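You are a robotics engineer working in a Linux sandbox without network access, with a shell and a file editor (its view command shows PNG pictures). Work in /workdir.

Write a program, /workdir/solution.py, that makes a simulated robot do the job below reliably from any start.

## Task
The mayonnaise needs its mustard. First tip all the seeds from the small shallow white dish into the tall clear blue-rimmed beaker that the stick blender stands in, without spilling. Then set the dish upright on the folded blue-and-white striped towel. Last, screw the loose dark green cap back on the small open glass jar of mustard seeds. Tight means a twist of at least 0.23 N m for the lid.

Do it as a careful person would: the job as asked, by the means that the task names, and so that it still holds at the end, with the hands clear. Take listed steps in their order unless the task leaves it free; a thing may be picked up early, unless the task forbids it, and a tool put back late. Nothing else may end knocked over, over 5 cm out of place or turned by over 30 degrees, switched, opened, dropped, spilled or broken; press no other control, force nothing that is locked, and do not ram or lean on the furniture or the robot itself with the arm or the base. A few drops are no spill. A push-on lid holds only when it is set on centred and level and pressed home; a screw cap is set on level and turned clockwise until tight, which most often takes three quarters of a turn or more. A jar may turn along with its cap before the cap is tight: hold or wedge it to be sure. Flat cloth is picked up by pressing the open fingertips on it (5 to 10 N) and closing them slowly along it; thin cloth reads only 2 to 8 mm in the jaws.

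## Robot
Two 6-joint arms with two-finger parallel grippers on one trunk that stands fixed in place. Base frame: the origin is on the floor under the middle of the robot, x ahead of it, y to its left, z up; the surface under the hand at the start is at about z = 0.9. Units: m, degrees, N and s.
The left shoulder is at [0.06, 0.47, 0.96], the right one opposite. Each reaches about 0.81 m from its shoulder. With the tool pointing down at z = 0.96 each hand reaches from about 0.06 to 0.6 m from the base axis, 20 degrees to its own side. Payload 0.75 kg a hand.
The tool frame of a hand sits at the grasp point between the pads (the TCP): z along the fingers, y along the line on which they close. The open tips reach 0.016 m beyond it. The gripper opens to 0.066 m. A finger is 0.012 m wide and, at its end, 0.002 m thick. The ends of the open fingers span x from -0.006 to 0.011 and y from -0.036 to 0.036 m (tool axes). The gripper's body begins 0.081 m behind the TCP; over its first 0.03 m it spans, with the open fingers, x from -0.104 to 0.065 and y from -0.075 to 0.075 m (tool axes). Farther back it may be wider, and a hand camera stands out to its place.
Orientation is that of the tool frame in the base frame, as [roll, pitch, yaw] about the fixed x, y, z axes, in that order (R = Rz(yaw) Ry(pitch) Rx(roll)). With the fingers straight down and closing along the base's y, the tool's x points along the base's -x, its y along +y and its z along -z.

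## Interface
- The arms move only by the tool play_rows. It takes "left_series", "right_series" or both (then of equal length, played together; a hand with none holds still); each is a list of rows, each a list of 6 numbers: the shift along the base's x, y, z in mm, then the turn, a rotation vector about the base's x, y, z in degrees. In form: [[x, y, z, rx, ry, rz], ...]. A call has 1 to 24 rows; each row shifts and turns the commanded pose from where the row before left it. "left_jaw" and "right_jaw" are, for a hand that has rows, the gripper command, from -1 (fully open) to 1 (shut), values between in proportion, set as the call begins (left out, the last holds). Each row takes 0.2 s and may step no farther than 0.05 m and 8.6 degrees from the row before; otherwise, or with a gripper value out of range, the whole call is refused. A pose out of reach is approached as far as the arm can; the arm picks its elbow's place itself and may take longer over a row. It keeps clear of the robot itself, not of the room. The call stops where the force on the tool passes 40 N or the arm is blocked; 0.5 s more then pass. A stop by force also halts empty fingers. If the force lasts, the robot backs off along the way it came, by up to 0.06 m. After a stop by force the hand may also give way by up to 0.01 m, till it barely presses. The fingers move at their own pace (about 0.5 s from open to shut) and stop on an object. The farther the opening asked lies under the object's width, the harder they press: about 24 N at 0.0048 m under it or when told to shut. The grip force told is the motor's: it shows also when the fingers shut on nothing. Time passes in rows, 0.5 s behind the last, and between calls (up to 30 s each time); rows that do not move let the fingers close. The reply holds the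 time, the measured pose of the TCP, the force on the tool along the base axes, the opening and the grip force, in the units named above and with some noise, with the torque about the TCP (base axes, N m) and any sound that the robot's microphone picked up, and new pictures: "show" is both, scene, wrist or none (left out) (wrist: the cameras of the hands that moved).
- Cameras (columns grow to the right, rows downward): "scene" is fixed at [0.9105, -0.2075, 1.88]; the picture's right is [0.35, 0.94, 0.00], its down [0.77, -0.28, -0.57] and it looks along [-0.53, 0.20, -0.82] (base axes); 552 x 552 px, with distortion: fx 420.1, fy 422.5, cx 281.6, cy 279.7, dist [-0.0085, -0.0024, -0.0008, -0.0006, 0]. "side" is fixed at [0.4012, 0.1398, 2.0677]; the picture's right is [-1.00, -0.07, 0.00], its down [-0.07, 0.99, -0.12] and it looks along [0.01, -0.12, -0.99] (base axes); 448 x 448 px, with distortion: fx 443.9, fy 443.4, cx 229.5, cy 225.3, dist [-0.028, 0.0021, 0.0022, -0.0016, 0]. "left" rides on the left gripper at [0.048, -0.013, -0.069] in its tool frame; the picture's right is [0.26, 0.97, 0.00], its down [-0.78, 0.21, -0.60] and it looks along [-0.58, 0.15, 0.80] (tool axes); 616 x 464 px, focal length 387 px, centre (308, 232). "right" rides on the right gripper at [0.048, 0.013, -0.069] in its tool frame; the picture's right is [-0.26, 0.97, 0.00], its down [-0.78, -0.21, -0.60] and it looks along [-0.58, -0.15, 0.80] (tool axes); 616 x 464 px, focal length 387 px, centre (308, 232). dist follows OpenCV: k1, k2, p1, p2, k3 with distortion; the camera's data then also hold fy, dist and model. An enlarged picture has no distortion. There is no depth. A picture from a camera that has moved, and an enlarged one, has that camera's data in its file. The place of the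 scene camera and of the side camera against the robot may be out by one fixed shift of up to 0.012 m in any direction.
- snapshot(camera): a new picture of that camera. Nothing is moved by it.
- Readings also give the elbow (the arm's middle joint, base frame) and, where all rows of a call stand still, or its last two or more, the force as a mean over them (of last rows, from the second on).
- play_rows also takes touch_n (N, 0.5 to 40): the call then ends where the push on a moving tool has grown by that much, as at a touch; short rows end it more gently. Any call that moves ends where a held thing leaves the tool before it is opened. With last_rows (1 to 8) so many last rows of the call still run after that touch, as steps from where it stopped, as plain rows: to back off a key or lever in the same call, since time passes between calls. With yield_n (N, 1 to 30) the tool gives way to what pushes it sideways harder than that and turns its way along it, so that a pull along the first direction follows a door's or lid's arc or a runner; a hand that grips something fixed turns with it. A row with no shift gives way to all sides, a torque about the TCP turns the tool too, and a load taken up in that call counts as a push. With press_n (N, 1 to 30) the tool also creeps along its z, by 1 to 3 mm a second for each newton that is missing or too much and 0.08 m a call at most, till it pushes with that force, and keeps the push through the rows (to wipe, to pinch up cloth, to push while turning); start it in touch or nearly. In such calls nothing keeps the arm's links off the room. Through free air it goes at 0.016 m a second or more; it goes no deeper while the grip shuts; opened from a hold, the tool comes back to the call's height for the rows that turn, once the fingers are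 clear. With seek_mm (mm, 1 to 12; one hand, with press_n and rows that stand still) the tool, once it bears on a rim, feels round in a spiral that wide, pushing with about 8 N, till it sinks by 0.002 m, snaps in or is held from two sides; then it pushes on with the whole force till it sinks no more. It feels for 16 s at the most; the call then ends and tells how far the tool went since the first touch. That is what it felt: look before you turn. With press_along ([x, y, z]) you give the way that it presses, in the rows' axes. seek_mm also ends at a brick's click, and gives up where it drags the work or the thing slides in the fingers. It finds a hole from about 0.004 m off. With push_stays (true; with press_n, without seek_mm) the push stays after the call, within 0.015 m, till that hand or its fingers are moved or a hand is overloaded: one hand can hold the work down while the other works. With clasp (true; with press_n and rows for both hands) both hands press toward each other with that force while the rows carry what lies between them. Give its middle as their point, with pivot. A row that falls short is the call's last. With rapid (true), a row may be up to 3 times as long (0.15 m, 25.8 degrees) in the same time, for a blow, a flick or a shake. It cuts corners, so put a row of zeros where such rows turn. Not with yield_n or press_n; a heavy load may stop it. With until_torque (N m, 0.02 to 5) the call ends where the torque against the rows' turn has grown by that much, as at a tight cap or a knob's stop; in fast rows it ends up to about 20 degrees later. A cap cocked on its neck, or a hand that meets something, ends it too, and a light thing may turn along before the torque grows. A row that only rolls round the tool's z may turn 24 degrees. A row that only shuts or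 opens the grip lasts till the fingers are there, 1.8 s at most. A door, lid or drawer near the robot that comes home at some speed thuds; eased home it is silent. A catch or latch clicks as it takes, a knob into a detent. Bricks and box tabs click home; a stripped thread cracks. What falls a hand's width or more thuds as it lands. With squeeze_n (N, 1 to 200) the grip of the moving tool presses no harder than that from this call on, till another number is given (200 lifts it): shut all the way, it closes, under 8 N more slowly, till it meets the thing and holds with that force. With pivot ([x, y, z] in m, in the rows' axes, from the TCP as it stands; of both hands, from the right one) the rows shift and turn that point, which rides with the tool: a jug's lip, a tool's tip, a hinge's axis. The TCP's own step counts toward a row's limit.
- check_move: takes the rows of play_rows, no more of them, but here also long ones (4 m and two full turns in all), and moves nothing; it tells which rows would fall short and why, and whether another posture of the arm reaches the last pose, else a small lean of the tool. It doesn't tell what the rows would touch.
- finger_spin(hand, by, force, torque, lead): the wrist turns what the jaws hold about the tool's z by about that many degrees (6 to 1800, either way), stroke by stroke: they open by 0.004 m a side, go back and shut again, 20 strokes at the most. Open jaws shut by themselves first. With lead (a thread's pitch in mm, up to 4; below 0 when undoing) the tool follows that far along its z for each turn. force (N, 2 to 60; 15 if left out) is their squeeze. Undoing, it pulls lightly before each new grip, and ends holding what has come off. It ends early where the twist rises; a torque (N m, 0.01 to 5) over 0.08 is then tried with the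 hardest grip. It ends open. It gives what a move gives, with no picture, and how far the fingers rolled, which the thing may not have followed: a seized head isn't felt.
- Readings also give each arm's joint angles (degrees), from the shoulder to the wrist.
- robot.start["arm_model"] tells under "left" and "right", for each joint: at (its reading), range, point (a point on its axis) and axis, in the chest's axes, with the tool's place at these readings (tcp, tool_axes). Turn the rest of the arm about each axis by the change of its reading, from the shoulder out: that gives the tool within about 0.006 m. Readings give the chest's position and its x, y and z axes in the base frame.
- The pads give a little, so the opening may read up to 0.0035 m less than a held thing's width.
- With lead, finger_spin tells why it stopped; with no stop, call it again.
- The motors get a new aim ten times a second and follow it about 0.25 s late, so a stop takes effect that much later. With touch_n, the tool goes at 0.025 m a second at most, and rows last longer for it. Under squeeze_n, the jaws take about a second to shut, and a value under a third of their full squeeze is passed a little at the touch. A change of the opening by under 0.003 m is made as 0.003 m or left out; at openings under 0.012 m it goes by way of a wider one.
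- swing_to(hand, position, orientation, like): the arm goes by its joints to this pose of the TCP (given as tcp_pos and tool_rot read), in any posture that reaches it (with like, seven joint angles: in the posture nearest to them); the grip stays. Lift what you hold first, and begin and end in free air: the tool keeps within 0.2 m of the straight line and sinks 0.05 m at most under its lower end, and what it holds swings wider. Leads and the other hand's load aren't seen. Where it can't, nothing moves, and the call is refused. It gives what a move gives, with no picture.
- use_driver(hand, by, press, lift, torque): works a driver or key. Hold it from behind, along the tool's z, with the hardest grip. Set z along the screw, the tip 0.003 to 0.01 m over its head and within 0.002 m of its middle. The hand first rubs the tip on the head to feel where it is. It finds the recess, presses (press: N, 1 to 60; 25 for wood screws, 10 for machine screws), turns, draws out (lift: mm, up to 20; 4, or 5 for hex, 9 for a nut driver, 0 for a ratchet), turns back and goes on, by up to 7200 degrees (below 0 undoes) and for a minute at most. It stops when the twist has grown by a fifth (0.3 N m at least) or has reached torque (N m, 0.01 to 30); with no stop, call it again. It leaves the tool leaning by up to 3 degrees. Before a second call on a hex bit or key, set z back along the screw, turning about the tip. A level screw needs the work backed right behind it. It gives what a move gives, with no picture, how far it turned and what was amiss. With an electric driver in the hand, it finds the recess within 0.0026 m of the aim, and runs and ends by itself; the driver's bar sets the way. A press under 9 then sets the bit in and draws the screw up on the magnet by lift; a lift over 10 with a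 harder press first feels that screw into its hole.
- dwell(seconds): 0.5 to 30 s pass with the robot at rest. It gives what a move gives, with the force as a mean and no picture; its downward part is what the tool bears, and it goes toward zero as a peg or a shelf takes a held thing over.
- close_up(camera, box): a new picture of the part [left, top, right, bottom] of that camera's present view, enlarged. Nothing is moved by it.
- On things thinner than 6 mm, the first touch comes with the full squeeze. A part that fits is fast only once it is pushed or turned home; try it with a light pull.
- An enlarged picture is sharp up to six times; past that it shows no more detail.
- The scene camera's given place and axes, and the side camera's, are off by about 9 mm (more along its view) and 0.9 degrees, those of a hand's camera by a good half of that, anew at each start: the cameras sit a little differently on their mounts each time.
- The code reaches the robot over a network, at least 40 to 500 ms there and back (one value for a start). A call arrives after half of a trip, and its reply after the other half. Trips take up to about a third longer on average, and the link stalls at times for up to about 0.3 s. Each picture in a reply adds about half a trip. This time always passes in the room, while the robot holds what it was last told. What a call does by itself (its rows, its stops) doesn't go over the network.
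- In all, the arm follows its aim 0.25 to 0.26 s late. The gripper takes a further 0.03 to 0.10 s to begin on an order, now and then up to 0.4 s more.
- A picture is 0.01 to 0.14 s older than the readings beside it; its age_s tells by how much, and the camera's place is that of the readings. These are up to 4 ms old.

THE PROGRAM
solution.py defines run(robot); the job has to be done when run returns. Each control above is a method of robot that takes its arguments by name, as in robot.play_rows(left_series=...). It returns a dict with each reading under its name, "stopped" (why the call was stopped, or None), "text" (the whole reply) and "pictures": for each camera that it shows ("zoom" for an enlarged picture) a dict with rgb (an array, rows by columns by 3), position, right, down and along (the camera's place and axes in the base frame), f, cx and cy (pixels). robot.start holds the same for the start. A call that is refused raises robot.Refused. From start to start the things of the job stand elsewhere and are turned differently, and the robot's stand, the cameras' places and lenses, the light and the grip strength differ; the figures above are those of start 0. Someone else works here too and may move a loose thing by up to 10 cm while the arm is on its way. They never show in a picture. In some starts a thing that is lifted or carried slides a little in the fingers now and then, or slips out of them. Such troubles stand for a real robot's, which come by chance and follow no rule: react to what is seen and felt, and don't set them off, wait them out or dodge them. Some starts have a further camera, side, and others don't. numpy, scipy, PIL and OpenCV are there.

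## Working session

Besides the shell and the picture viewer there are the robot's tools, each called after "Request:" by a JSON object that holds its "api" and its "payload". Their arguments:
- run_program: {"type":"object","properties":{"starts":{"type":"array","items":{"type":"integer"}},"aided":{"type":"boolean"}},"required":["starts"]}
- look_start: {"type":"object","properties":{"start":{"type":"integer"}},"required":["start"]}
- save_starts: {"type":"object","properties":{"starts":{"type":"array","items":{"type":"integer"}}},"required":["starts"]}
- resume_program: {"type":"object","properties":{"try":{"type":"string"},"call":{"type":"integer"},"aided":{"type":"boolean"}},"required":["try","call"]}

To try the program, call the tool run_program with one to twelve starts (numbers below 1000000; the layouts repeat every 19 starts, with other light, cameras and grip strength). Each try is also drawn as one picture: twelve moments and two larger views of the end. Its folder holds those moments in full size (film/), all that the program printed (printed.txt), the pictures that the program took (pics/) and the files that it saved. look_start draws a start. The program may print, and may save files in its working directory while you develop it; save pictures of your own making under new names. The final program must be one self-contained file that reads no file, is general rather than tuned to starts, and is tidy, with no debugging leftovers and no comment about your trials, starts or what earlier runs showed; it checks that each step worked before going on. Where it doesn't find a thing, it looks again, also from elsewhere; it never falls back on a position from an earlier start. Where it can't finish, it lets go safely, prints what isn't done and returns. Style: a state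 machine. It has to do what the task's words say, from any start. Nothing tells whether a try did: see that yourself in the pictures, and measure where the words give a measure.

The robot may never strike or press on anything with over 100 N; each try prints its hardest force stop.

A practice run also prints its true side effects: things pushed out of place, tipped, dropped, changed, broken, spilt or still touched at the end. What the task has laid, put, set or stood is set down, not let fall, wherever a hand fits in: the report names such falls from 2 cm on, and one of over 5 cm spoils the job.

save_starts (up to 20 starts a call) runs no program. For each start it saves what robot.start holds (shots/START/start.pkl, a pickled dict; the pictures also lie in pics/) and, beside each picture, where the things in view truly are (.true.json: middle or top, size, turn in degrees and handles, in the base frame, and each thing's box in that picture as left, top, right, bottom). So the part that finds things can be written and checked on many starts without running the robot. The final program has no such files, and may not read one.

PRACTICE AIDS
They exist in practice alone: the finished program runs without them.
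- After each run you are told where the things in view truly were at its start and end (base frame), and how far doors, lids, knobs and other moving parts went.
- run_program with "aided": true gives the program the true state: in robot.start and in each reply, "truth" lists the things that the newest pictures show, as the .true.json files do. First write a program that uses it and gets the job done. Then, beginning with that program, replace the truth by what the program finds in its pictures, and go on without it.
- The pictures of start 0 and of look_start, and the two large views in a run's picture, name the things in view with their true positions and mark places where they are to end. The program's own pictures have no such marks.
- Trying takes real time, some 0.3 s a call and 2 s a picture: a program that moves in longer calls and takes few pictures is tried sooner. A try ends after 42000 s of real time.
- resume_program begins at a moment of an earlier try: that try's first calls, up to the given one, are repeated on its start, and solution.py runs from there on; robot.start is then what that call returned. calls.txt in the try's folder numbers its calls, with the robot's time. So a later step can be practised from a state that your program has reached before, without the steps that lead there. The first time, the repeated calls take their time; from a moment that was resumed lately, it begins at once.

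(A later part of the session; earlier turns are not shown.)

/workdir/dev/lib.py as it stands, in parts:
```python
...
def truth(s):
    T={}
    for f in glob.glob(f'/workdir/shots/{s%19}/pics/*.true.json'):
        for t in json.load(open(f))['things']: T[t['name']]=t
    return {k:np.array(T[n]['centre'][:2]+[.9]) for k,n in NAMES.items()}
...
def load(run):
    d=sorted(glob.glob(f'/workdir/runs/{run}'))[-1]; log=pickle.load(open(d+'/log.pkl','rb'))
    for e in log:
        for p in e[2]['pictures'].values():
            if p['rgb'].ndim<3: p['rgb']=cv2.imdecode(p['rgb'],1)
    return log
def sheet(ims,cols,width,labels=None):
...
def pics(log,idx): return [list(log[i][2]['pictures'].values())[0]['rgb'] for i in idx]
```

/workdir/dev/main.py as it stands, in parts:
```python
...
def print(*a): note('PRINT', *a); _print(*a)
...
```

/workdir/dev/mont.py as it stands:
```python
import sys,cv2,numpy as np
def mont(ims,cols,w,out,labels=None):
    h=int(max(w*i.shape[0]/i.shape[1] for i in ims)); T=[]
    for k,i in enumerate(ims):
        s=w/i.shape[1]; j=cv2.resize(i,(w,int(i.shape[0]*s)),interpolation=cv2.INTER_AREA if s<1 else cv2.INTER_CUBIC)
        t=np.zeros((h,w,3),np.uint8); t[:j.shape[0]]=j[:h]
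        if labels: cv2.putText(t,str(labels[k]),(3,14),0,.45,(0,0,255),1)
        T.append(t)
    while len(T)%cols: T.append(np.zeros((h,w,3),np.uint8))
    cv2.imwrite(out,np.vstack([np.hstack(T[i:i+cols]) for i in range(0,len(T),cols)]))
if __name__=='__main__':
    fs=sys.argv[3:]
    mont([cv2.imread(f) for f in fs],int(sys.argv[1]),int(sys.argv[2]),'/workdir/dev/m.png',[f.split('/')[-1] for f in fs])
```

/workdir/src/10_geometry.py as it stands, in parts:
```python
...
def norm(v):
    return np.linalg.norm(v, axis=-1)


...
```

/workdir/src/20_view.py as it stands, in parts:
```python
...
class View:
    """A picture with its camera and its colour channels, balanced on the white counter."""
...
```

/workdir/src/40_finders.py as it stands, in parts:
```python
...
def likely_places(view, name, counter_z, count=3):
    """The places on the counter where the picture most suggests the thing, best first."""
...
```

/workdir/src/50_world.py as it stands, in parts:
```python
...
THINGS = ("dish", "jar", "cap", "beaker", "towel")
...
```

```bash
cd /workdir && cat src/75_plans.py src/80_job.py
```

```text
# --------------------------------------------------------------------------------------
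# Plans: choices of posture, weighed by strain, nearness to things and the way there
# --------------------------------------------------------------------------------------

ALL_ROUND = np.arange(-180.0, 180.0, 10.0)
FINGERTIP = np.array([0.004, 0.0, 0.015])
WALL_SLOPE, PINCH_DEPTH, PINCH_OPENING = 74.0, 0.012, 0.024
POUR_TILTS = np.linspace(0.0, 116.0, 9)


def ranked(cost, count):
    """The indices of the lowest finite costs."""
    order = np.argsort(cost, axis=None)[:count]
    return [np.unravel_index(i, cost.shape) for i in order if np.isfinite(cost.flat[i])]


def detour(q, start):
    return np.nan_to_num(np.abs(q - start)).sum(-1) / 400


def lookout(room, mount, point, start, distance=0.2):
    """A posture that shows the point from above, between the fingers; None if there is none."""
    sight = unit(FINGERTIP + 0.005 * UP - mount[:3, 3])
    swing, dip, roll = np.meshgrid([-25.0, 0, 25], np.arange(30.0, 95, 10), np.arange(-150.0, 151, 30))
    rot = pointing(azimuth_of(point - SHOULDER[room.hand]) + swing, dip, roll)
    q = postures(room.hand, pose(point - rot @ (mount[:3, 3] + distance * sight), rot))[0]
    cost = room.cost(q, 0.02) + detour(q, start) + np.abs(np.degrees(np.arcsin(-rot[..., 2, :] @ sight)) - 58) / 20
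    return next((q[i] for i in ranked(cost, 1)), None)


def rim_grip(side, lean):
    """The tool's pose in the dish's frame for a pinch on the rim, with the hand's camera on the upper side."""
    down = about(1, WALL_SLOPE) @ X
    y = side * np.cross(down, Y)
    z = np.cos(np.radians(lean)) * down + side * np.sin(np.radians(lean)) * Y
    rot = np.column_stack([np.cross(y, z), y, z])
    return pose([-0.0408, side * lean / 8000, 0.03] + PINCH_DEPTH * down - rot @ FINGERTIP, rot)


RIM_GRIPS = [(rim_grip(side, lean), dislike) for side, lean, dislike in
             ((1, 35, 0.0), (-1, 35, 0.5), (1, 15, 1.0), (-1, 15, 1.5))]


def pinch_depth(in_hand):
    """How far below the rim the fingertips hold the dish."""
    return SHAPES["dish"].height - apply(inverse(in_hand), FINGERTIP)[2]


def pouring(world, lip, azimuth, tilt, rise):
    """Poses of the dish, tilted toward the azimuth, with that point of its rim over the beaker's free side."""
    rot = about(2, azimuth) @ about(1, tilt) @ about(2, -lip)
    belly = np.array([(-0.018, 0, -0.03), (-0.009, 0, -0.022), (-0.002, 0, -0.013), (0.001, 0, -0.002)])
    hang = -(about(1, tilt)[..., 2, :] @ belly.T).min(-1)
    aim = world.place("beaker") - 0.017 * heading(world.blender_azimuth) - 0.008 * heading(azimuth)
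    aim = aim + (SHAPES["beaker"].height + rise + hang)[..., None] * UP
    return pose(aim - (rot @ (0.0415 * heading(lip) + 0.03 * UP)[..., None])[..., 0], rot)


def ways_to_pour(world, room, in_hand):
    """Joint paths from level to tipped out, each with its cost, best first."""
    lip, azimuth, rise, tilt = np.meshgrid(np.arange(-110.0, 111, 10), ALL_ROUND, [0.018, 0.03], POUR_TILTS,
                                           indexing="ij")
    q = postures(room.hand, pouring(world, lip, azimuth, tilt, rise) @ inverse(in_hand))[0]
    q[~(in_range(q).all(-1) & (np.abs(np.diff(q, axis=-2)).max((-1, -2)) < 40))] = np.nan
    cost = (room.cost(q) + 50 * rise + ramp(np.abs(lip), 70, 110)).max(-1)
    ways = []
    for i in ranked(cost, 12):
        fine = np.linspace(0, POUR_TILTS[-1], 30)
        dishes = pouring(world, lip[i][0], azimuth[i][0], fine, rise[i][0])
        ways.append((cost[i], postures(room.hand, dishes @ inverse(in_hand))[0]))
    return ways


def level_carry(room, in_hand, start, goal):
    """A joint path between two postures on which the held thing stays upright; None if there is none."""
    first, last = tool_pose(room.hand, np.array([start, goal])) @ in_hand
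    first = pose(first[:3, 3], turn_onto(first[:3, 2], UP) @ first[:3, :3])
    height = max(first[2, 3], last[2, 3]) + 0.01
    for inward, early in itertools.product((0.0, 0.04, 0.1), (0.0, 0.5)):
        over = nudged(first, np.r_[inward * unit(SHOULDER[room.hand] - first[:3, 3]),
                                   early * change_between(first, last)[3:]])
        over[2, 3] = height
        frames = straight(first, over, 0.012, 4.0) + straight(over, last, 0.012, 4.0)
        path = joint_path(room.hand, start, frames @ inverse(in_hand))
        if path is not None and np.abs(path[-1] - goal).max() < 1:
            gaps = room.clearance(path)
            if gaps.min() > min(gaps[0] - 0.001, 0.01):
                return path
    return None


def ways_to_pinch(room, place, grip, start):
    """Postures that pinch the dish standing there with this grip, each with its cost, best first."""
    heights = np.array([0.0, 0.02, 0.05])[:, None] * UP
    q = postures(room.hand, pose(place + heights, about(2, ALL_ROUND)[:, None]) @ grip)[0]
    q[np.abs(np.diff(q, axis=1)).max((1, 2)) > 40] = np.nan
    cost = room.cost(q).max(-1) + 0.3 * detour(q[:, 0], start)
    return [(cost[i], q[i][0]) for i in ranked(cost, 10)]


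def way_to_set_down(room, places, in_hand, start):
    """The posture a little over the first of these places that the held thing can be stood on, and the place."""
    heights = np.array([0.012, 0.04])[:, None] * UP
    for place in places:
        q = postures(room.hand, pose(place + heights, about(2, ALL_ROUND)[:, None]) @ inverse(in_hand))[0]
        q[(np.abs(q[:, 1] - q[:, 0]).max(1) > 40) | (q[..., 2].min(1) < 38)] = np.nan
        for i in ranked(room.cost(q).max(-1) + detour(q[:, 1], start), 1):
            return q[i][1], place
    return None, None


def jar_grip(place, azimuth):
    """The tool's pose for holding the jar from the side, low enough to leave its neck to the other hand."""
    rot = pointing(azimuth, 10.0)
    return pose(place + 0.059 * UP - 0.004 * rot[..., 2], rot)


def before_jar(place, azimuth):
    return jar_grip(place - 0.065 * heading(azimuth) + 0.012 * UP, azimuth)


def ways_to_hold_jar(room, place, work_place):
    """For each side from which the jar can be taken and moved: the cost, the azimuth and the posture before it."""
    azimuths = azimuth_of(place - SHOULDER[room.hand]) + np.arange(-45.0, 46, 7.5)
    tools = [before_jar(place, azimuths), jar_grip(place, azimuths), jar_grip(work_place, azimuths)]
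    q = postures(room.hand, np.stack(tools, 1))
    q[np.abs(np.diff(q, axis=2)).max((2, 3)) > 40] = np.nan
    cost = room.cost(q).max(-1) + np.nan_to_num(np.abs(q[..., 1, 3])) / 100
    return [(cost[i], azimuths[i[1]], q[i][0]) for i in ranked(cost, 1)]


def cap_grip(frame, azimuth):
    """The tool's pose for holding the cap from above, the fingertips short of its lower edge."""
    rot = pointing(azimuth, 90.0)
    return frame @ pose(0.0205 * UP - 0.001 * rot[..., 0], rot)


def way_to_reach_cap(room, frame, start, above):
    """The cost and the azimuth of the best grip on a cap in this pose, coming from so far above it."""
    heights = np.array([0.0, above])[:, None] * UP
    q = postures(room.hand, cap_grip(frame @ pose(heights), ALL_ROUND[:, None]))[0]
    q[q[..., 2].min(1) < 36] = np.nan
    cost = room.cost(q).max(-1) + detour(q[:, 0], start)
    return next(((cost[i], ALL_ROUND[i]) for i in ranked(cost, 1)), (np.inf, None))


# --------------------------------------------------------------------------------------
# The job, as a state machine. Each state is a method that returns the next state.
# --------------------------------------------------------------------------------------

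State = enum.Enum("State", "SURVEY PINCH_DISH CARRY_DISH POUR SET_DISH CHECK_DISH HOLD_JAR GRIP_CAP SEAT_CAP "
                           "SCREW_CAP RELEASE_JAR PARK RECOVER GIVE_UP DONE")
MOST_VISITS = 9
FULL_SQUEEZE = 200


class Job:
    def __init__(self, robot):
        self.link, self.world = Link(robot), World()
        self.arms = {hand: Arm(hand, self.link, self.world) for hand in HANDS}
        self.left, self.right = self.arms["left"], self.arms["right"]
        self.eyes = Eyes(self.link, self.world, self.arms)
        self.dish_arm = self.left
        self.dish_is_set = self.cap_is_tight = False
        self.tilting = self.jar_home = None

    def run(self):
        state, visits = State.SURVEY, collections.Counter()
        while state is not State.DONE:
            visits[state] += 1
            if visits[state] > MOST_VISITS:
                state = State.GIVE_UP
            try:
                state = getattr(self, state.name.lower())()
            except Trouble as trouble:
                print(f"{state.name}: {trouble}")
                state = State.RECOVER

    # ---- Steps that several states share ----

    def room(self, arm, ignore=(), width=None, load=None):
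        held = [a.load.name for a in self.arms.values() if a.load is not None]
        body = hand_balls(arm.hand, arm.width if width is None else width, load or arm.load)
        return Room(self.world, arm.hand, body, self.arms[OTHER[arm.hand]].balls(), [*ignore, *held])

    def go_to_rest(self, arm):
        if np.abs(arm.joints_read - arm.rest).max() > 10:
            arm.travel(self.room(arm), arm.rest, within=0.03)

    def search(self, name):
        """Look for the thing with all cameras, with the free arms in one place after another."""
        for arm, swing in ((self.left, -35), (self.left, -58), (self.left, -12), (self.left, 35),
                           (self.right, 50), (self.right, 28)):
            if arm.load is None:
                arm.travel(self.room(arm), arm.rest + [swing, 12, -14, 0, 6, 0], within=0.03)
                found = self.eyes.glance(arm, name) or self.eyes.spot(name)
                if arm is self.right:
                    self.go_to_rest(arm)
                if found:
                    return
        self.world.frames.pop(name, None)
        raise Trouble(f"the {name} is nowhere to be seen")

    def inspect(self, arm, name):
        """Have a close look at the thing with the hand's camera."""
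        if arm.width < 0.06:
            arm.set_jaws(FULL_OPENING)
        for distance in (0.2, 0.26, 0.17):
            room = self.room(arm)
            middle = self.world.place(name) + PATCHES[name][0] * UP
            q = lookout(room, self.world.mount[arm.hand], middle, arm.joints, distance)
            if q is not None:
                arm.travel(room, q, within=0.02)
                if self.eyes.glance(arm, name):
                    return
                if not self.eyes.spot(name):
                    self.search(name)
        raise Trouble(f"the {arm.hand} hand gets no good look at the {name}")

    def has_moved(self, arm, name):
        before = self.world.place(name)
        if not self.eyes.glance(arm, name, 0.012):
            self.eyes.spot(name)
        return norm(self.world.place(name) - before) > 0.012

    def hover(self, arm, tool, heights):
        """Go to the lowest of these heights over the pose at which the hand is well clear."""
        room = self.room(arm)
        q = postures(arm.hand, pose(np.outer(heights, UP)) @ tool)[0]
        clear = np.isfinite(room.cost(q, 0.012))
        if not clear.any():
            raise Trouble(f"the {arm.hand} hand has no room to come down")
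        arm.travel(room, q[clear.argmax()])

    def check_load(self, arm):
        """Make sure that the hand still holds its load; how far that has slid since the last look."""
        before = arm.load
        if not self.eyes.load_seen(arm):
            raise Trouble(f"the {before.name} doesn't show in the {arm.hand} hand")
        shape = SHAPES[before.name]
        return norm(apply(arm.load.frame, [0 * UP, shape.height * UP])
                    - apply(before.frame, [0 * UP, shape.height * UP])).max()

    def put_down(self, arm, place):
        """Stand the load level on the place below it, and let go."""
        name, in_hand = arm.load
        held = arm.tool @ in_hand
        down = pose(place, turn_onto(held[:3, 2], UP) @ held[:3, :3]) @ inverse(in_hand)
        arm.move(shifted(down, 0.008 * UP), 0.012, within=0.003, tries=2)
        arm.move(down, 0.005, within=0.002, tries=1)
        arm.set_jaws(arm.width + 0.015, squeeze_n=FULL_SQUEEZE)
        arm.load = None
        self.world.set_moved(name, pose(place))

    # ---- Finding everything ----

    def survey(self):
        for arm in self.arms.values():
            if arm.hand not in self.world.mount:
                self.eyes.calibrate(arm)
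        for name in [name for name in THINGS if not self.eyes.spot(name, cameras=2)]:
            self.search(name)
        for name in ("beaker", "cap", "jar"):
            self.inspect(self.left, name)
        return State.PINCH_DISH

    # ---- The seeds and the dish ----

    def best_pinch(self, arm):
        """The grip and the posture for taking the dish; while it is full, one from which it can be poured."""
        room, options = self.room(arm, ["dish", "towel"], PINCH_OPENING), []
        for grip, dislike in RIM_GRIPS:
            loaded = self.room(arm, ["dish"], 0.005, Load("dish", inverse(grip)))
            pours = [(0, None)] if self.eyes.dish_is_empty else ways_to_pour(self.world, loaded, inverse(grip))
            pinches = ways_to_pinch(room, self.world.place("dish"), grip, arm.joints)
            options += [(dislike + a + b, grip, q, tilting, loaded) for a, q in pinches for b, tilting in pours]
        for _, grip, q, tilting, loaded in sorted(options, key=lambda option: option[0]):
            if tilting is None or level_carry(loaded, inverse(grip), q, tilting[0]) is not None:
                return grip, q
        raise Trouble(f"the {arm.hand} hand finds no way to take the dish")

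    def pinch_dish(self):
        arm = self.dish_arm
        self.inspect(arm, "dish")
        grip, q = self.best_pinch(arm)
        facing = (tool_pose(arm.hand, q) @ inverse(grip))[:3, :3]

        def over_rim(height):
            return pose(self.world.place("dish") + height * UP, facing) @ grip

        self.hover(arm, over_rim(0), [0.05, 0.07, 0.1, 0.13])
        if self.has_moved(arm, "dish"):
            return State.PINCH_DISH
        arm.set_jaws(PINCH_OPENING)
        arm.move(over_rim(0.024), 0.012, within=0.002)
        if self.has_moved(arm, "dish"):
            return State.RECOVER
        arm.move(over_rim(0), 0.008, within=0.0013)
        arm.set_jaws(0, squeeze_n=2)
        arm.set_jaws(0, squeeze_n=FULL_SQUEEZE)
        if arm.reading("grip_force") < 17:
            arm.set_jaws(arm.width + 0.002)
            arm.set_jaws(0)
        arm.load = Load("dish", inverse(grip))
        self.check_load(arm)
        return State.SET_DISH if self.eyes.dish_is_empty else State.CARRY_DISH

    def carry_dish(self):
        arm = self.left
        arm.move(shifted(arm.tool, 0.03 * UP), 0.008, tries=0)
        self.check_load(arm)
        room = self.room(arm)
        for _, self.tilting in ways_to_pour(self.world, room, arm.load.frame):
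            path = level_carry(room, arm.load.frame, arm.joints, self.tilting[0])
            if path is not None:
                break
        else:
            raise Trouble("there is no way to pour with this grip")
        for stage in np.array_split(path, 3):
            arm.follow(stage, 0.018)
            self.check_load(arm)
        return State.POUR

    def pour(self):
        arm = self.left
        for stage in np.array_split(self.tilting, 5):
            arm.follow(stage, 0.012)
            arm.settle(stage[-1], 0.004, tries=2)
            self.eyes.load_seen(arm)
        self.eyes.dish_is_empty = True
        arm.follow(self.tilting[::-1], 0.025)
        return State.SET_DISH

    def set_dish(self):
        arm = self.dish_arm
        if (arm.tool @ arm.load.frame)[2, 3] < self.world.counter_z + 0.02:
            arm.move(shifted(arm.tool, 0.04 * UP), 0.01, tries=0)
        self.check_load(arm)
        self.eyes.spot("towel")
        towel, room = self.world.place("towel"), self.room(arm, ["towel"])
        inward = unit((SHOULDER[arm.hand] - towel) * [1, 1, 0])
        places = [towel + TOWEL_HEIGHT * UP + off * inward for off in (0, 0.007, 0.014, 0.021)]
        q, place = way_to_set_down(room, places, arm.load.frame, arm.joints)
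        if q is None:
            q, place = way_to_set_down(room, self.places_between_arms(), arm.load.frame, arm.joints)
        if q is None:
            raise Trouble("there is no place for the dish")
        arm.travel(self.room(arm), q)
        self.check_load(arm)
        if self.has_moved(arm, "towel"):
            return State.SET_DISH
        self.put_down(arm, place)
        arm.move(shifted(arm.tool, 0.045 * UP), 0.012, tries=0)
        if not self.world.support(place):
            self.go_to_rest(arm)
            self.dish_arm = self.arms[OTHER[arm.hand]]
            return State.PINCH_DISH
        return State.CHECK_DISH

    def places_between_arms(self):
        """Free places among the things of the job where one hand can leave the dish for the other."""
        front = min(self.world.place(name)[0] for name in THINGS) + 0.04
        places = np.array([(x, y, self.world.counter_z) for y in np.arange(-0.1, 0.11, 0.02)
                           for x in np.arange(front, self.world.free_depth - 0.07, 0.02)])
        gaps = np.min([norm(places - self.world.place(name)) - FOOTPRINT[name][0] - FOOTPRINT["dish"][0]
                       - 0.5 * FOOTPRINT[name][1] for name in THINGS if name != "dish"], axis=0)
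        reach = np.max([norm(places - SHOULDER[hand]) for hand in HANDS], axis=0)
        return [places[i] for i in ranked(np.where(gaps > 0.005, reach - 2 * np.minimum(gaps, 0.04), np.inf), 30)]

    def check_dish(self):
        self.inspect(self.dish_arm, "dish")
        self.go_to_rest(self.dish_arm)
        self.eyes.spot("towel")
        self.dish_is_set = norm((self.world.place("dish") - self.world.place("towel"))[:2]) < 0.04
        return State.HOLD_JAR if self.dish_is_set else State.PINCH_DISH

    # ---- The jar and its cap ----

    def best_hold(self):
        """The nearest place to the jar's own where the right hand can hold it under the left, and how."""
        home, options = self.world.place("jar"), []
        holding, screwing = self.room(self.right, ["jar"], FULL_OPENING), self.room(self.left, ["jar"], 0.048)
        for distance, azimuth in [(0, 0)] + list(itertools.product(np.arange(0.02, 0.2, 0.02), ALL_ROUND[::2])):
            place = home + distance * heading(azimuth)
            way = np.linspace(home, place, 8)
            gap = min(norm((way - self.world.place(name))[:, :2]).min() - FOOTPRINT[name][0]
                      for name in THINGS if name != "jar")
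            if distance and (gap < 0.04 or place[0] < min(self.world.place(name)[0] for name in THINGS)):
                continue
            over, _ = way_to_reach_cap(screwing, pose(place + 0.085 * UP), self.left.rest, 0.05)
            options += [(cost + over + 25 * distance + (distance > 0), place, side, q)
                        for cost, side, q in ways_to_hold_jar(holding, home, place) if np.isfinite(over)]
        if not options:
            raise Trouble("the jar can't be held where both hands reach it")
        return min(options, key=lambda option: option[0])[1:]

    def hold_jar(self):
        arm = self.right
        self.go_to_rest(self.left)
        self.inspect(arm, "jar")
        place, side, q = self.best_hold()
        shift = place - self.world.place("jar")
        arm.travel(self.room(arm), q - 4 * np.eye(6)[1])
        if self.has_moved(arm, "jar"):
            return State.HOLD_JAR
        arm.move(before_jar(self.world.place("jar"), side), 0.012, within=0.003)
        if self.has_moved(arm, "jar"):
            return State.HOLD_JAR
        self.jar_home = self.world.place("jar")
        arm.move(jar_grip(self.jar_home + 0.006 * UP, side), 0.012, tries=0)
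        arm.move(jar_grip(self.jar_home, side), 0.006, within=0.0015)
        arm.set_jaws(0, squeeze_n=3)
        arm.set_jaws(0, squeeze_n=FULL_SQUEEZE)
        if not 0.037 < arm.width < 0.048:
            raise Trouble("the fingers have missed the jar")
        arm.load = Load("jar", inverse(arm.tool) @ pose(self.jar_home))
        if shift.any():
            self.shift_jar(shift)
        return State.GRIP_CAP

    def shift_jar(self, shift):
        arm, start = self.right, self.right.tool
        arm.move(shifted(start, 0.007 * UP), 0.005, within=0.003)
        arm.move(shifted(start, 0.007 * UP + shift), 0.01, within=0.003)
        arm.move(shifted(start, shift), 0.005, within=0.0015, tries=2)
        self.world.set_moved("jar", pose((arm.tool @ arm.load.frame)[:3, 3]))

    def grip_cap(self):
        arm = self.left
        self.world.set_moved("jar", self.world.frames["jar"])
        self.inspect(arm, "jar")
        self.inspect(arm, "cap")
        _, side = way_to_reach_cap(self.room(arm, ["cap"], 0.056), self.world.frames["cap"], arm.joints, 0.04)
        if side is None:
            raise Trouble("the left hand finds no way to take the cap")
        self.hover(arm, cap_grip(self.world.frames["cap"], side), [0.035, 0.06, 0.1])
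        if self.has_moved(arm, "cap"):
            return State.GRIP_CAP
        arm.set_jaws(0.056)
        arm.move(shifted(cap_grip(self.world.frames["cap"], side), 0.02 * UP), 0.012, within=0.002)
        if self.has_moved(arm, "cap"):
            return State.RECOVER
        arm.move(cap_grip(self.world.frames["cap"], side), 0.008, within=0.0012)
        arm.set_jaws(0, squeeze_n=3)
        arm.set_jaws(0, squeeze_n=FULL_SQUEEZE)
        if not 0.032 < arm.width < 0.043:
            raise Trouble("the fingers have missed the cap")
        arm.load = Load("cap", inverse(arm.tool) @ self.world.frames["cap"])
        self.check_load(arm)
        arm.move(shifted(arm.tool, 0.03 * UP), 0.012, tries=0)
        self.check_load(arm)
        return State.SEAT_CAP

    def seat_cap(self):
        arm = self.left
        neck = self.world.frames["jar"] @ pose(0.1 * UP)
        away = azimuth_of(self.right.tool[:3, 2])
        hover = shifted(cap_grip(neck, away - 90), 0.02 * UP)
        arm.travel(self.room(arm), postures(arm.hand, hover)[0])
        self.check_load(arm)
        held = arm.tool @ arm.load.frame
        seat = pose(neck[:3, 3], turn_onto(held[:3, 2], neck[:3, 2]) @ held[:3, :3]) @ inverse(arm.load.frame)
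        arm.move(shifted(seat, 0.006 * UP), 0.006, within=0.001)
        self.check_load(arm)
        return State.SCREW_CAP

    def screw_cap(self):
        return State.DONE

    def recover(self):
        return State.DONE

    def give_up(self):
        return State.DONE


def run(robot):
    Job(robot).run()
```

```bash
cd /workdir && cat dev/main.py dev/trace.py dev/lib.py dev/e7.py dev/build.sh; cat runs/009_start8/notes.txt
```

```text
def _fmt(n):
    t = TRUE.get(n)
    return f"{t['centre']} yaw {t['yaw']:.0f} tilt {t.get('tilt')}" if t else ''
def _wrap(cls, name, before=None, after=None):
    f = getattr(cls, name)
    def g(self, *a, **k):
        if before: before(self, *a, **k)
        r = f(self, *a, **k)
        if after: after(self, r, *a, **k)
        return r
    setattr(cls, name, g)
for _s in State:
    if hasattr(Job, _s.name.lower()): _wrap(Job, _s.name.lower(), lambda self, _n=_s.name: note('=====', _n, 't', self.link.readings['clock']))
FITS = []
_fitted, _towel_fit = fitted, towel_fit
def fitted(view, shape, guess, *a):
    f = _fitted(view, shape, guess, *a); FITS.append(f)
    LOG[-1][3].setdefault('fits', []).append(([n for n, s in SHAPES.items() if s is shape][0], view.frame.copy(), guess, a, f.frame, f.match, f.shown)); LOG[-1][3]['free'] = cv2.imencode('.png', (view.free * 255).astype(np.uint8))[1]
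    return f
def towel_fit(view, guess):
    f = _towel_fit(view, guess); FITS.append(f); return f
def _s_after(self, r, name, view, guess, doubt):
    f = FITS[-1]; t = TRUE.get(name)
    p = self.world.place(name) if r else f.place
    note('see' if r else '  no', name, view.camera, f'm{f.match:.2f} s{f.shown:.2f} c{colour_share(view, name, f.frame):.2f}', ((p[:2] - t['centre'][:2]) * 1e3).round(1) if t else p.round(3))
_wrap(Eyes, 'sighted', None, _s_after)
def _l_after(self, r, arm, view=None):
    f = FITS[-1]; n = arm.load.name; w = arm.tool @ arm.load.frame
    note('held' if r else 'NOT held', n, f'm{f.match:.2f} s{f.shown:.2f} w{arm.width*1e3:.1f} F{arm.reading("grip_force"):.0f}', f'depth {pinch_depth(arm.load.frame)*1e3:.1f}' if n == 'dish' else (arm.load.frame[:3, 3] * 1e3).round(1), apply(w, SHAPES[n].height / 2 * UP).round(3), f'tilt {angle_between(w[:3, 2], UP):.0f} |', _fmt(n))
_wrap(Eyes, 'load_seen', None, _l_after)
_wrap(Eyes, 'calibrate', None, lambda self, r, arm: note('mount', arm.hand, r))
_print = print
def print(*a): note('PRINT', *a); _print(*a)
_run = run
def run(robot):
    try: _run(robot)
    except Exception: note(traceback.format_exc()); _print('CRASH')
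    note('END', *[f'\n   {n} {_fmt(n)}' for n in THINGS if n in TRUE])
    finish()

# ---- development tracing (not part of the final program) ----
import pickle, time, traceback
np.set_printoptions(precision=4, suppress=True, linewidth=200)
NAMES = dict(dish='dish of mustard seeds', jar='mustard seed jar', cap='lid', beaker='blending beaker', towel='folded tea towel')
LOG, TRUE, NOTES = [], {}, []
def note(*a):
    NOTES.append(f'[{len(LOG)-1}] ' + ' '.join(f'{x:.3f}' if isinstance(x, (float, np.floating)) else str(x) for x in a))
def _truth(r):
    t = r.get('truth')
    if t:
        if isinstance(t, dict):
            t = t.get('things') or [x for v in t.values() for x in (v['things'] if isinstance(v, dict) else v)]
        for x in t:
            for k, n in NAMES.items():
                if x['name'] == n: TRUE[k] = x
_init = Link.__init__
def _i(self, robot):
    _init(self, robot); LOG.append(['start', {}, robot.start, {}]); _truth(robot.start)
Link.__init__ = _i
_call = Link.call
def _c(self, control, **k):
    r = _call(self, control, **k); LOG.append([control, k, r, {}]); _truth(r)
    if r.get('stopped'): note('STOPPED', control, r['stopped'])
    for line in r['text'].split('\n'):
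        if 'sound' in line or 'heard' in line: note('SOUND', line)
    return r
Link.call = _c
def finish():
    for e in LOG:
        e[2] = dict(e[2]); e[2]['pictures'] = {c: dict(p, rgb=cv2.imencode('.png', np.asarray(p['rgb']))[1]) for c, p in (e[2].get('pictures') or {}).items()}
    pickle.dump(LOG, open('log.pkl', 'wb')); open('notes.txt', 'w').write('\n'.join(NOTES) + '\n')
import glob,sys,pickle,json
sys.path.insert(0,'/workdir/dev')
for _f in sorted(glob.glob('/workdir/src/*.py')): exec(compile(open(_f).read(),_f,'exec'))
from mont import mont
np.set_printoptions(precision=4,suppress=True,linewidth=200)
def rpose(r,h): return pose(r[h+'_tcp_pos'],Rotation.from_euler('xyz',r[h+'_tool_rot'],degrees=True).as_matrix())
def truth(s):
    T={}
    for f in glob.glob(f'/workdir/shots/{s%19}/pics/*.true.json'):
        for t in json.load(open(f))['things']: T[t['name']]=t
    return {k:np.array(T[n]['centre'][:2]+[.9]) for k,n in NAMES.items()}
NAMES=dict(dish='dish of mustard seeds',jar='mustard seed jar',cap='lid',beaker='blending beaker',towel='folded tea towel')
def hand_view(r,h,mount,key=None):
    t=rpose(r,h); v=View(r['pictures'][key or h],h); v.frame=t@mount; hide_fingers(v,h,t,r[h+'_width']); v.rgb=r['pictures'][key or h]['rgb']; return v
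def mount_of(log,h):
    r=log[0][2]; nom=inverse(rpose(r,h))@View(r['pictures'][h]).given
    sh=[(View(r['pictures'][h]),r[h+'_width']) for t,k,r in log if t in('start','width','home','over') and h in r['pictures'] and r[h+'_width']>.045]
    return camera_mount(h,nom,sh)
def draw(v,rgb,shape,frame,size=None):
    pts,n,e=shape.outline(v,frame); u=v.project(apply(frame,pts)); c=(u.min(0)+u.max(0))/2; q=max(np.ptp(u,axis=0))*.6; k=(size or 300)/2/q
    M=np.array([[k,0,-(c[0]-q)*k],[0,k,-(c[1]-q)*k]]); im=cv2.warpAffine(rgb[...,::-1].copy(),M,(size or 300,)*2,flags=cv2.INTER_CUBIC)
    for p,ee in zip(u[::2]*k+M[:,2],e[::2]): cv2.circle(im,(int(p[0]*16),int(p[1]*16)),14,(0,0,255) if ee<2 else (0,255,0),-1,cv2.LINE_AA,4)
    return im
def load(run):
    d=sorted(glob.glob(f'/workdir/runs/{run}'))[-1]; log=pickle.load(open(d+'/log.pkl','rb'))
    for e in log:
        for p in e[2]['pictures'].values():
            if p['rgb'].ndim<3: p['rgb']=cv2.imdecode(p['rgb'],1)
    return log
def sheet(ims,cols,width,labels=None):
    out=[]
    H=int(width*max(i.shape[0]/i.shape[1] for i in ims))
    for k,i in enumerate(ims):
        i=cv2.resize(np.ascontiguousarray(i[...,::-1]),(width,int(width*i.shape[0]/i.shape[1])),interpolation=cv2.INTER_AREA); i=np.pad(i,((0,H-i.shape[0]),(0,0),(0,0)))
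        if labels: cv2.putText(i,str(labels[k]),(3,14),0,.5,(0,0,255),1,cv2.LINE_AA)
        out.append(i)
    while len(out)%cols: out.append(out[0]*0)
    cv2.imwrite('/workdir/dev/m.png',np.vstack([np.hstack(out[i:i+cols]) for i in range(0,len(out),cols)]))
def pics(log,idx): return [list(log[i][2]['pictures'].values())[0]['rgb'] for i in idx]
def _screw(self):
    note('===== EXP'); L=self.left
    def st(t):
        r=self.link.readings; z=self.eyes.enlarged('scene',self.world.place('jar')+.1*UP,.1); self.eyes.view('left'); self.eyes.view('right')
        note(t,'t',r['clock'],'tool',L.tool[:3,3].round(4),'spin',L.joints[5].round(),'w',L.width,'F',L.reading('contact_force'),L.reading('moment'),'cap',_fmt('cap'),'jar',_fmt('jar'),[l for l in r['text'].split('\n') if not l.startswith(('left_','right_','chest','clock'))])
    st('hover')
    L.play([STILL]*2,press_n=8,seek_mm=4); st('seek')
    for k in range(3):
        self.link.call('finger_spin',hand='left',by=[120,360,200][k],force=20,torque=0.3,lead=3); st('spin')
    return State.DONE
Job.screw_cap=_screw
#!/bin/bash
cd /workdir && cat src/*.py dev/trace.py dev/main.py $1 > solution.py && python -c "import solution"
[0] ===== SURVEY t 0.000
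[2] mount left 1.000
[4] mount right 0.994
[6]   no dish scene m0.57 s1.00 c0.93 [275.9 155.4]
[7]   no dish scene m0.43 s1.00 c0.80 [324.7 -88.3]
[8] see dish scene m0.99 s1.00 c0.88 [ 23.1 -15.7]
[10] see dish side m1.00 s1.00 c0.75 [11.3  1.1]
[12] see jar scene m0.86 s1.00 c0.76 [13.9 -5.1]
[14] see jar side m0.85 s1.00 c0.80 [14.5 -1.7]
[16] see cap scene m0.94 s1.00 c1.00 [16.  -3.1]
[18] see cap side m0.95 s1.00 c1.00 [15.2 -3.1]
[20] see beaker scene m0.77 s1.00 c0.65 [15.4 -0.9]
[22] see beaker side m0.85 s1.00 c0.71 [15.2 -4.5]
[23] see towel scene m0.97 s0.98 c0.72 [16.7 -7.2]
[24] see towel side m0.90 s0.98 c0.73 [16.9 -6.8]
[26] see beaker left m0.82 s0.94 c0.45 [1.6 0.2]
[28] see cap left m0.97 s1.00 c1.00 [1.1 1.4]
[30] see jar left m0.91 s1.00 c0.68 [0.9 1.5]
[30] ===== PINCH_DISH t 33.800
[32] see dish left m1.00 s1.00 c0.97 [0.6 1.9]
[35] see dish left m0.96 s0.79 c0.99 [0.8 1.8]
[38] see dish left m0.85 s0.74 c0.97 [0.7 1.9]
[42] held dish m0.90 s0.46 w7.4 F23 depth 10.6 [0.495 0.085 0.915] tilt 4 | [0.494, 0.085, 0.916] yaw 1 tilt 2
[42] ===== CARRY_DISH t 56.500
[44] held dish m0.94 s0.50 w7.4 F23 depth 11.7 [0.494 0.087 0.937] tilt 1 | [0.494, 0.086, 0.938] yaw 1 tilt 1
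[45] STOPPED play_rows stopped in row 5 (left hand): the held thing left the tool; the commanded pose is now the measured one
[45] PRINT CARRY_DISH: the left arm was stopped: stopped in row 5 (left hand): the held thing left the tool; the commanded pose is now the measured one
[45] ===== RECOVER t 62.500
[45] END 
   dish [0.463, 0.1, 0.915] yaw -19 tilt 0 
   jar [0.337, 0.128, 0.95] yaw 21 tilt 0 
   cap [0.42, 0.2, 0.909] yaw -90 tilt 0 
   beaker [0.643, 0.228, 0.977] yaw -90 tilt 0 
   towel [0.375, -0.107, 0.908] yaw 155 tilt 0
```

```bash
cd /workdir && cat runs/009_start8/printed.txt; tail -8 runs/009_start8/calls.txt | cut -c1-300; ls runs/009_start8 runs/009_start8/film
```

```text
CARRY_DISH: the left arm was stopped: stopped in row 5 (left hand): the held thing left the tool; the commanded pose is now the measured one
38 48.8 s snapshot
39 51.4 s play_rows
40 54.5 s play_rows
41 56.5 s play_rows
42 56.8 s snapshot
43 59.4 s play_rows
44 59.8 s snapshot
45 62.5 s play_rows
runs/009_start8:
calls.txt
film
film.png
log.pkl
notes.txt
pics
printed.txt
solution.py

runs/009_start8/film:
00_0s.png
01_7s.png
02_10s.png
03_16s.png
04_19s.png
05_21s.png
06_26s.png
07_34s.png
08_42s.png
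09_54s.png
10_60s.png
11_63s.png
```

View /workdir/runs/009_start8/film.png

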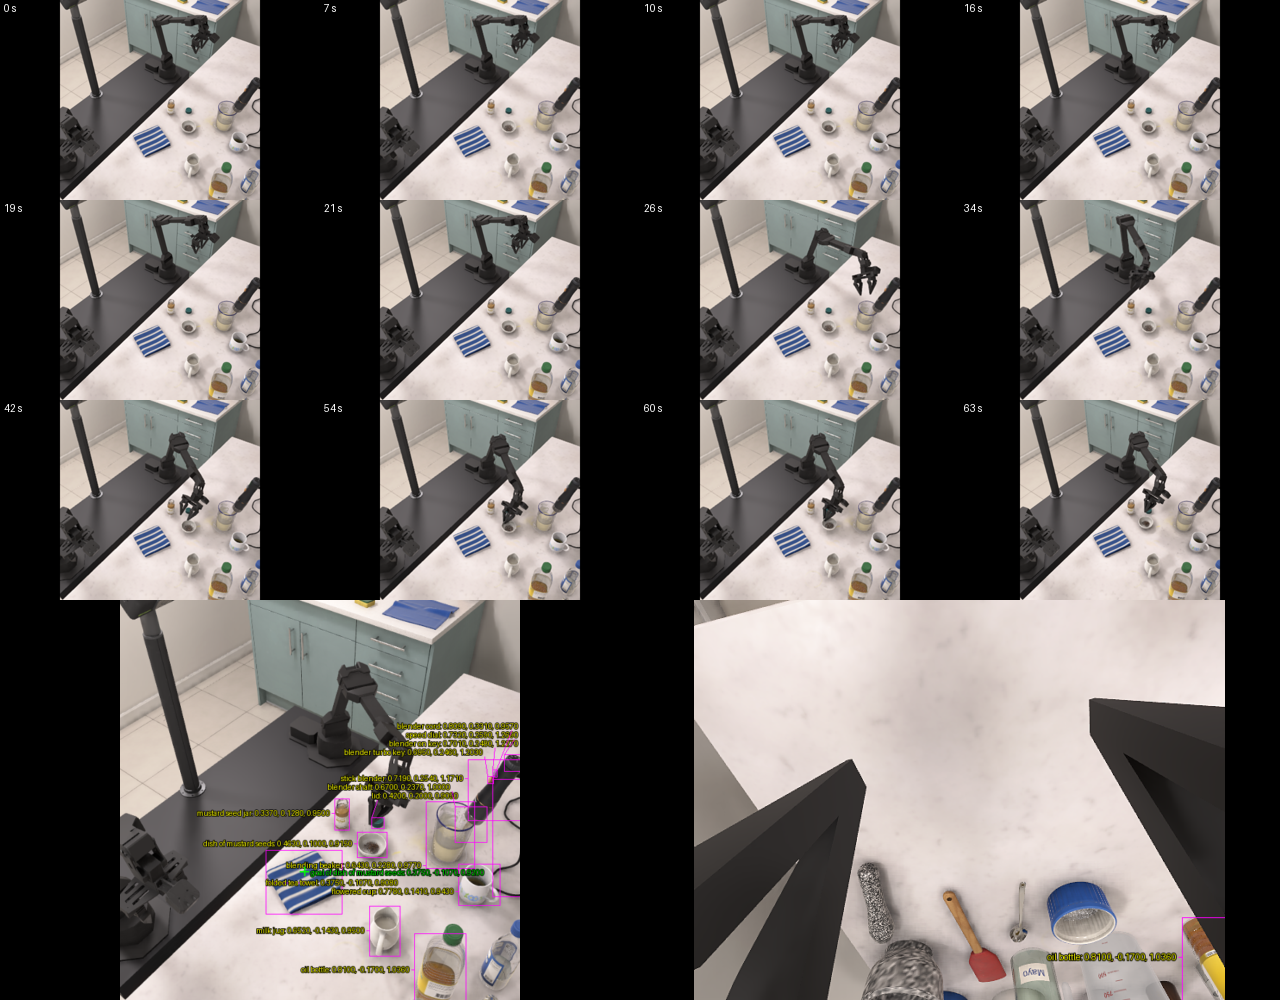

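```bash
cd /workdir && cat > dev/t40.py <<'E'
exec(open('/workdir/dev/lib.py').read())
log=load('009_start8')
print(log[45][1]); print(log[45][2]['text']); print(log[43][2]['text'][:900])
a=cv2.imread('runs/009_start8/film/11_63s.png')[...,::-1]; print(a.shape)
b=cv2.imread('runs/009_start8/film/10_60s.png')[...,::-1]
c=lambda a:cv2.resize(a[250:400,280:430],None,fx=4,fy=4,interpolation=cv2.INTER_CUBIC)
sheet([c(b),c(a)]+pics(log,[42,44]),2,560)
E
python dev/t40.py 2>&1 | cut -c1-400 | tail -50
```

```text
{'left_series': [[0.4204706981326134, 0.6173674103764903, 6.693370873465998, 0.1440719949536835, 0.5200664424002978, -0.023992840693459375], [-0.9869632679569973, 0.26863570768348444, 16.62927691175975, 0.1394854478869653, 0.4568171870414753, -0.19976808692590534], [-1.1123716678695383, 0.31559771137226744, 16.608927998130074, -0.02861544646038581, 0.011192619392701374, -0.1708467903306587], [-1.1
clock: 62.5
left_tcp_pos: [0.4579, 0.105, 1.0279]
left_tool_rot: [-162.5, -35.9, -119.4]
left_contact_force: [6.1, -4.4, 4.0]
left_moment: [0.14, 0.23, -0.17]
left_width: 0.0
left_grip_force: 18.5
left_joint angles: [30.8, 22.1, 0.0, 74.3, 37.1, 66.6, 87.0]
left_elbow: [0.204, 0.3838, 1.2161]
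right_tcp_pos: [0.3005, -0.4705, 1.1585]
right_tool_rot: [-179.7, -0.3, 179.8]
right_contact_force: [-0.8, -0.4, -0.8]
right_moment: [0.02, 0.03, 0.01]
right_width: 0.0659
right_grip_force: 0.1
right_joint angles: [0.2, -19.3, 0.0, 90.8, -0.3, 108.9, 0.2]
right_elbow: [0.0171, -0.4699, 1.263]
left joints allow a turn about the tool's z of: [260.0, -80.0]
chest position: [0.0, 0.0002, 0.9601]
chest axes: [[1.0, 0.0, 0.0], [0.0, 1.0, 0.0], [0.0, 0.0, 1.0]]
stopped in row 5 (left hand): the held thing left the tool; the commanded pose is now the measured one
clock: 59.4
left_tcp_pos: [0.4596, 0.106, 0.9539]
left_tool_rot: [-161.9, -35.4, -118.5]
left_contact_force: [0.3, -0.7, -10.1]
left_mean force: [0.65, -0.34, -9.29]
left_moment: [-0.15, -0.19, 0.22]
left_width: 0.0074
left_grip_force: 23.0
left_joint angles: [30.8, 24.8, 0.0, 84.5, 40.9, 55.2, 78.7]
left_elbow: [0.2142, 0.378, 1.2069]
right_tcp_pos: [0.3005, -0.4705, 1.1585]
right_tool_rot: [-179.7, -0.3, 179.8]
right_contact_force: [0.6, -0.8, 0.3]
right_mean force: [0.37, 0.2, -0.02]
right_moment: [0.01, 0.03, -0.02]
right_width: 0.0659
right_grip_force: 0.0
right_joint angles: [0.2, -19.3, 0.0, 90.8, -0.3, 108.9, 0.2]
right_elbow: [0.0171, -0.4699, 1.263]
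left joints allow a turn about the tool's z of: [250.0, -90.0]
chest position: [0.0, 0.0002, 0.9601]
chest axes: [[1.0, 0.0, 0.0], [0.0, 1.0, 0.0], [0.0, 0.0, 1.0]]
(400, 640, 3)
```

View /workdir/dev/m.png

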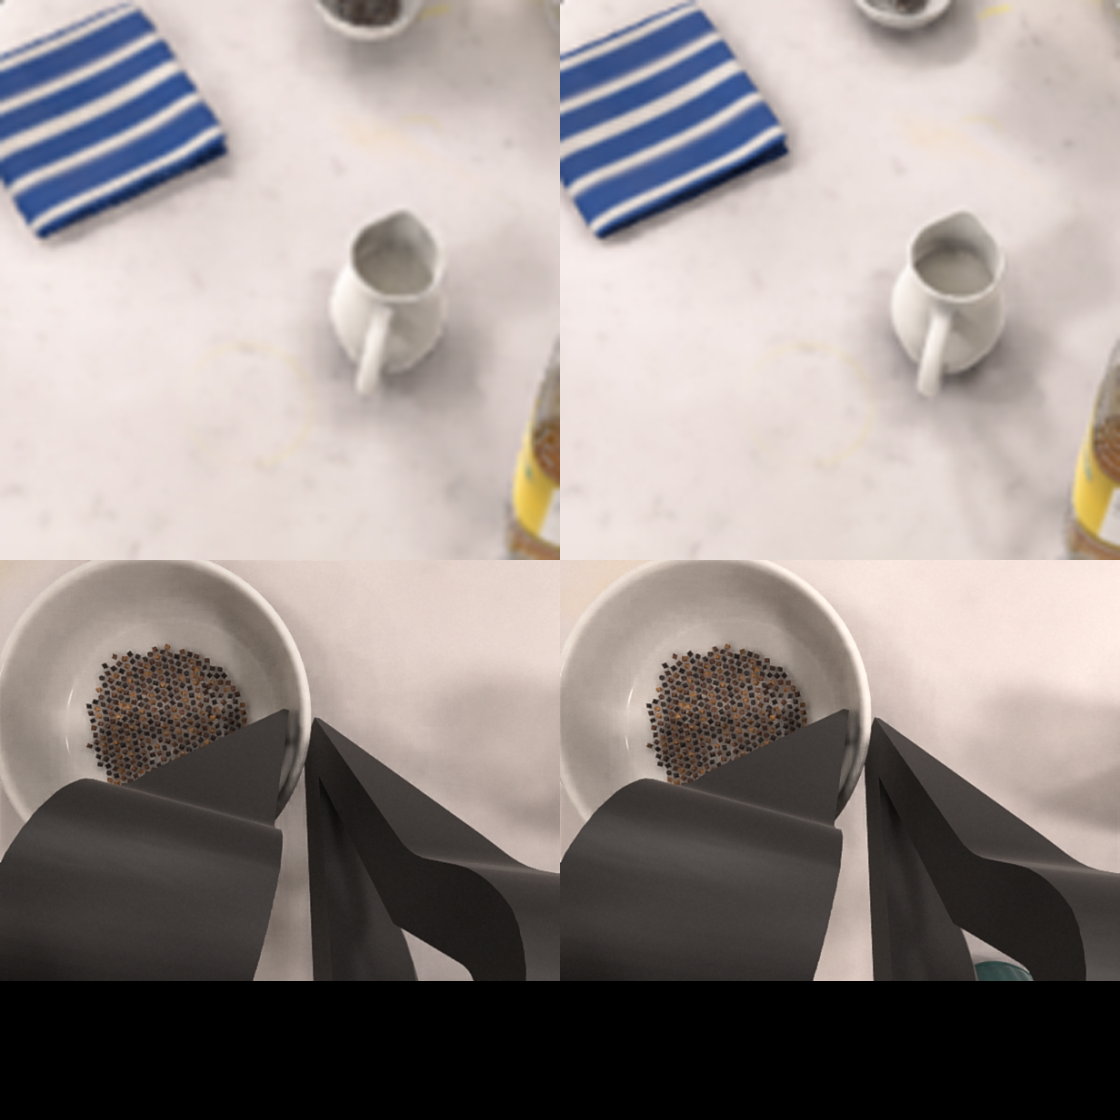

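```bash
cd /workdir && cat > dev/t40.py <<'E'
exec(open('/workdir/dev/lib.py').read())
log=load('009_start8')
print(np.round(log[45][1]['left_series'],1)[:7])
a=cv2.imread('runs/009_start8/film/11_63s.png')[...,::-1]; print(a.shape)
b=cv2.imread('runs/009_start8/film/10_60s.png')[...,::-1]
c=lambda a:cv2.resize(a[180:300,320:440],None,fx=4,fy=4,interpolation=cv2.INTER_CUBIC)
sheet([c(b),c(a)],2,480)
E
python dev/t40.py 2>&1 | cut -c1-400 | tail -50
```

```text
[[ 0.4  0.6  6.7  0.1  0.5 -0. ]
 [-1.   0.3 16.6  0.1  0.5 -0.2]
 [-1.1  0.3 16.6 -0.   0.  -0.2]
 [-1.1  0.4 16.6 -0.   0.  -0.2]
 [-1.1  0.4 16.6 -0.   0.  -0.2]
 [-1.1  0.4 16.5 -0.  -0.  -0.2]
 [-1.2  0.5 16.5  0.  -0.  -0.2]]
(400, 640, 3)
```

View /workdir/dev/m.png

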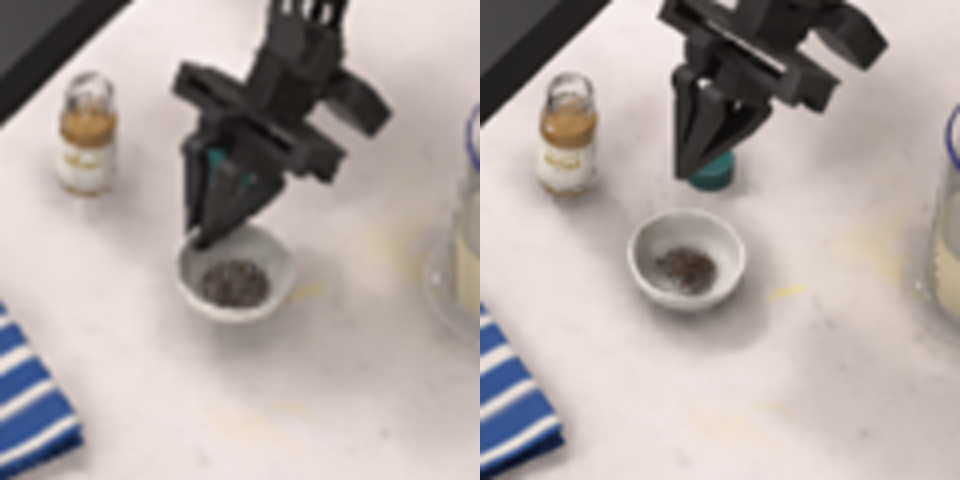

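```bash
cd /workdir && cat > dev/t41.py <<'E'
exec(open('/workdir/dev/lib.py').read())
log=load('009_start3')
sheet(pics(log,[5,6,7,9]),4,330)
for s in range(39):
    st=pickle.load(open(f'shots/{s}/start.pkl','rb')); T=truth(s); out=[]
    for cam in ('scene','side'):
        if cam not in st['pictures']: continue
        v=View(st['pictures'][cam],cam)
        for n in THINGS:
            pl=likely_places(v,n,.9,8); k=[i for i,p in enumerate(pl) if norm(p[:2]-T[n][:2])<.045]
            if k!=[0]: out.append(f'{cam}:{n}{k}')
    print(s,*out,end=' | ')
E
python dev/t41.py 2>&1 | cut -c1-3000 | tail -50
```

```text
0 side:jar[1] | 1 scene:dish[1] side:jar[2] | 2 side:jar[3] | 3 scene:dish[2] side:dish[2] side:jar[3] side:beaker[1] | 4 side:jar[2] | 5 scene:towel[1] side:jar[3] | 6 side:jar[3] | 7 side:dish[1] side:jar[2] side:beaker[2] | 8 scene:dish[2] side:jar[3] side:beaker[1] | 9 side:jar[1] side:beaker[] | 10 scene:dish[1] side:dish[1] side:jar[1] | 11 scene:towel[1] side:jar[3] | 12 side:dish[1] side:jar[2] | 13 | 14 side:jar[3] | 15 side:jar[1] | 16 | 17 side:jar[3] | 18 scene:dish[] scene:towel[1] side:dish[1] side:jar[5] | 19 side:jar[2] | 20 scene:cap[2] side:jar[2] side:beaker[2] | 21 scene:dish[2] side:jar[4] side:beaker[1] | 22 scene:towel[] side:jar[2] side:beaker[] | 23 scene:cap[] side:dish[3] side:jar[4] side:beaker[] | 24 scene:dish[1] side:jar[1] side:beaker[1] | 25 scene:dish[1] side:jar[3] | 26 scene:dish[1] side:dish[1] side:jar[2] | 27 side:dish[1] side:jar[3] | 28 side:jar[2] side:beaker[1] | 29 side:jar[4] side:beaker[1] | 30 side:dish[2] side:jar[1] | 31 scene:dish[1] scene:towel[1] side:jar[1] side:beaker[1] | 32 scene:dish[1] scene:jar[1] side:dish[] side:jar[] side:cap[] side:beaker[] | 33 side:jar[3] side:beaker[] | 34 side:jar[3] side:beaker[]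 | 35 side:jar[3] | 36 side:jar[2] | 37 scene:dish[2] side:jar[2] | 38 scene:dish[2] side:jar[1] | 
```

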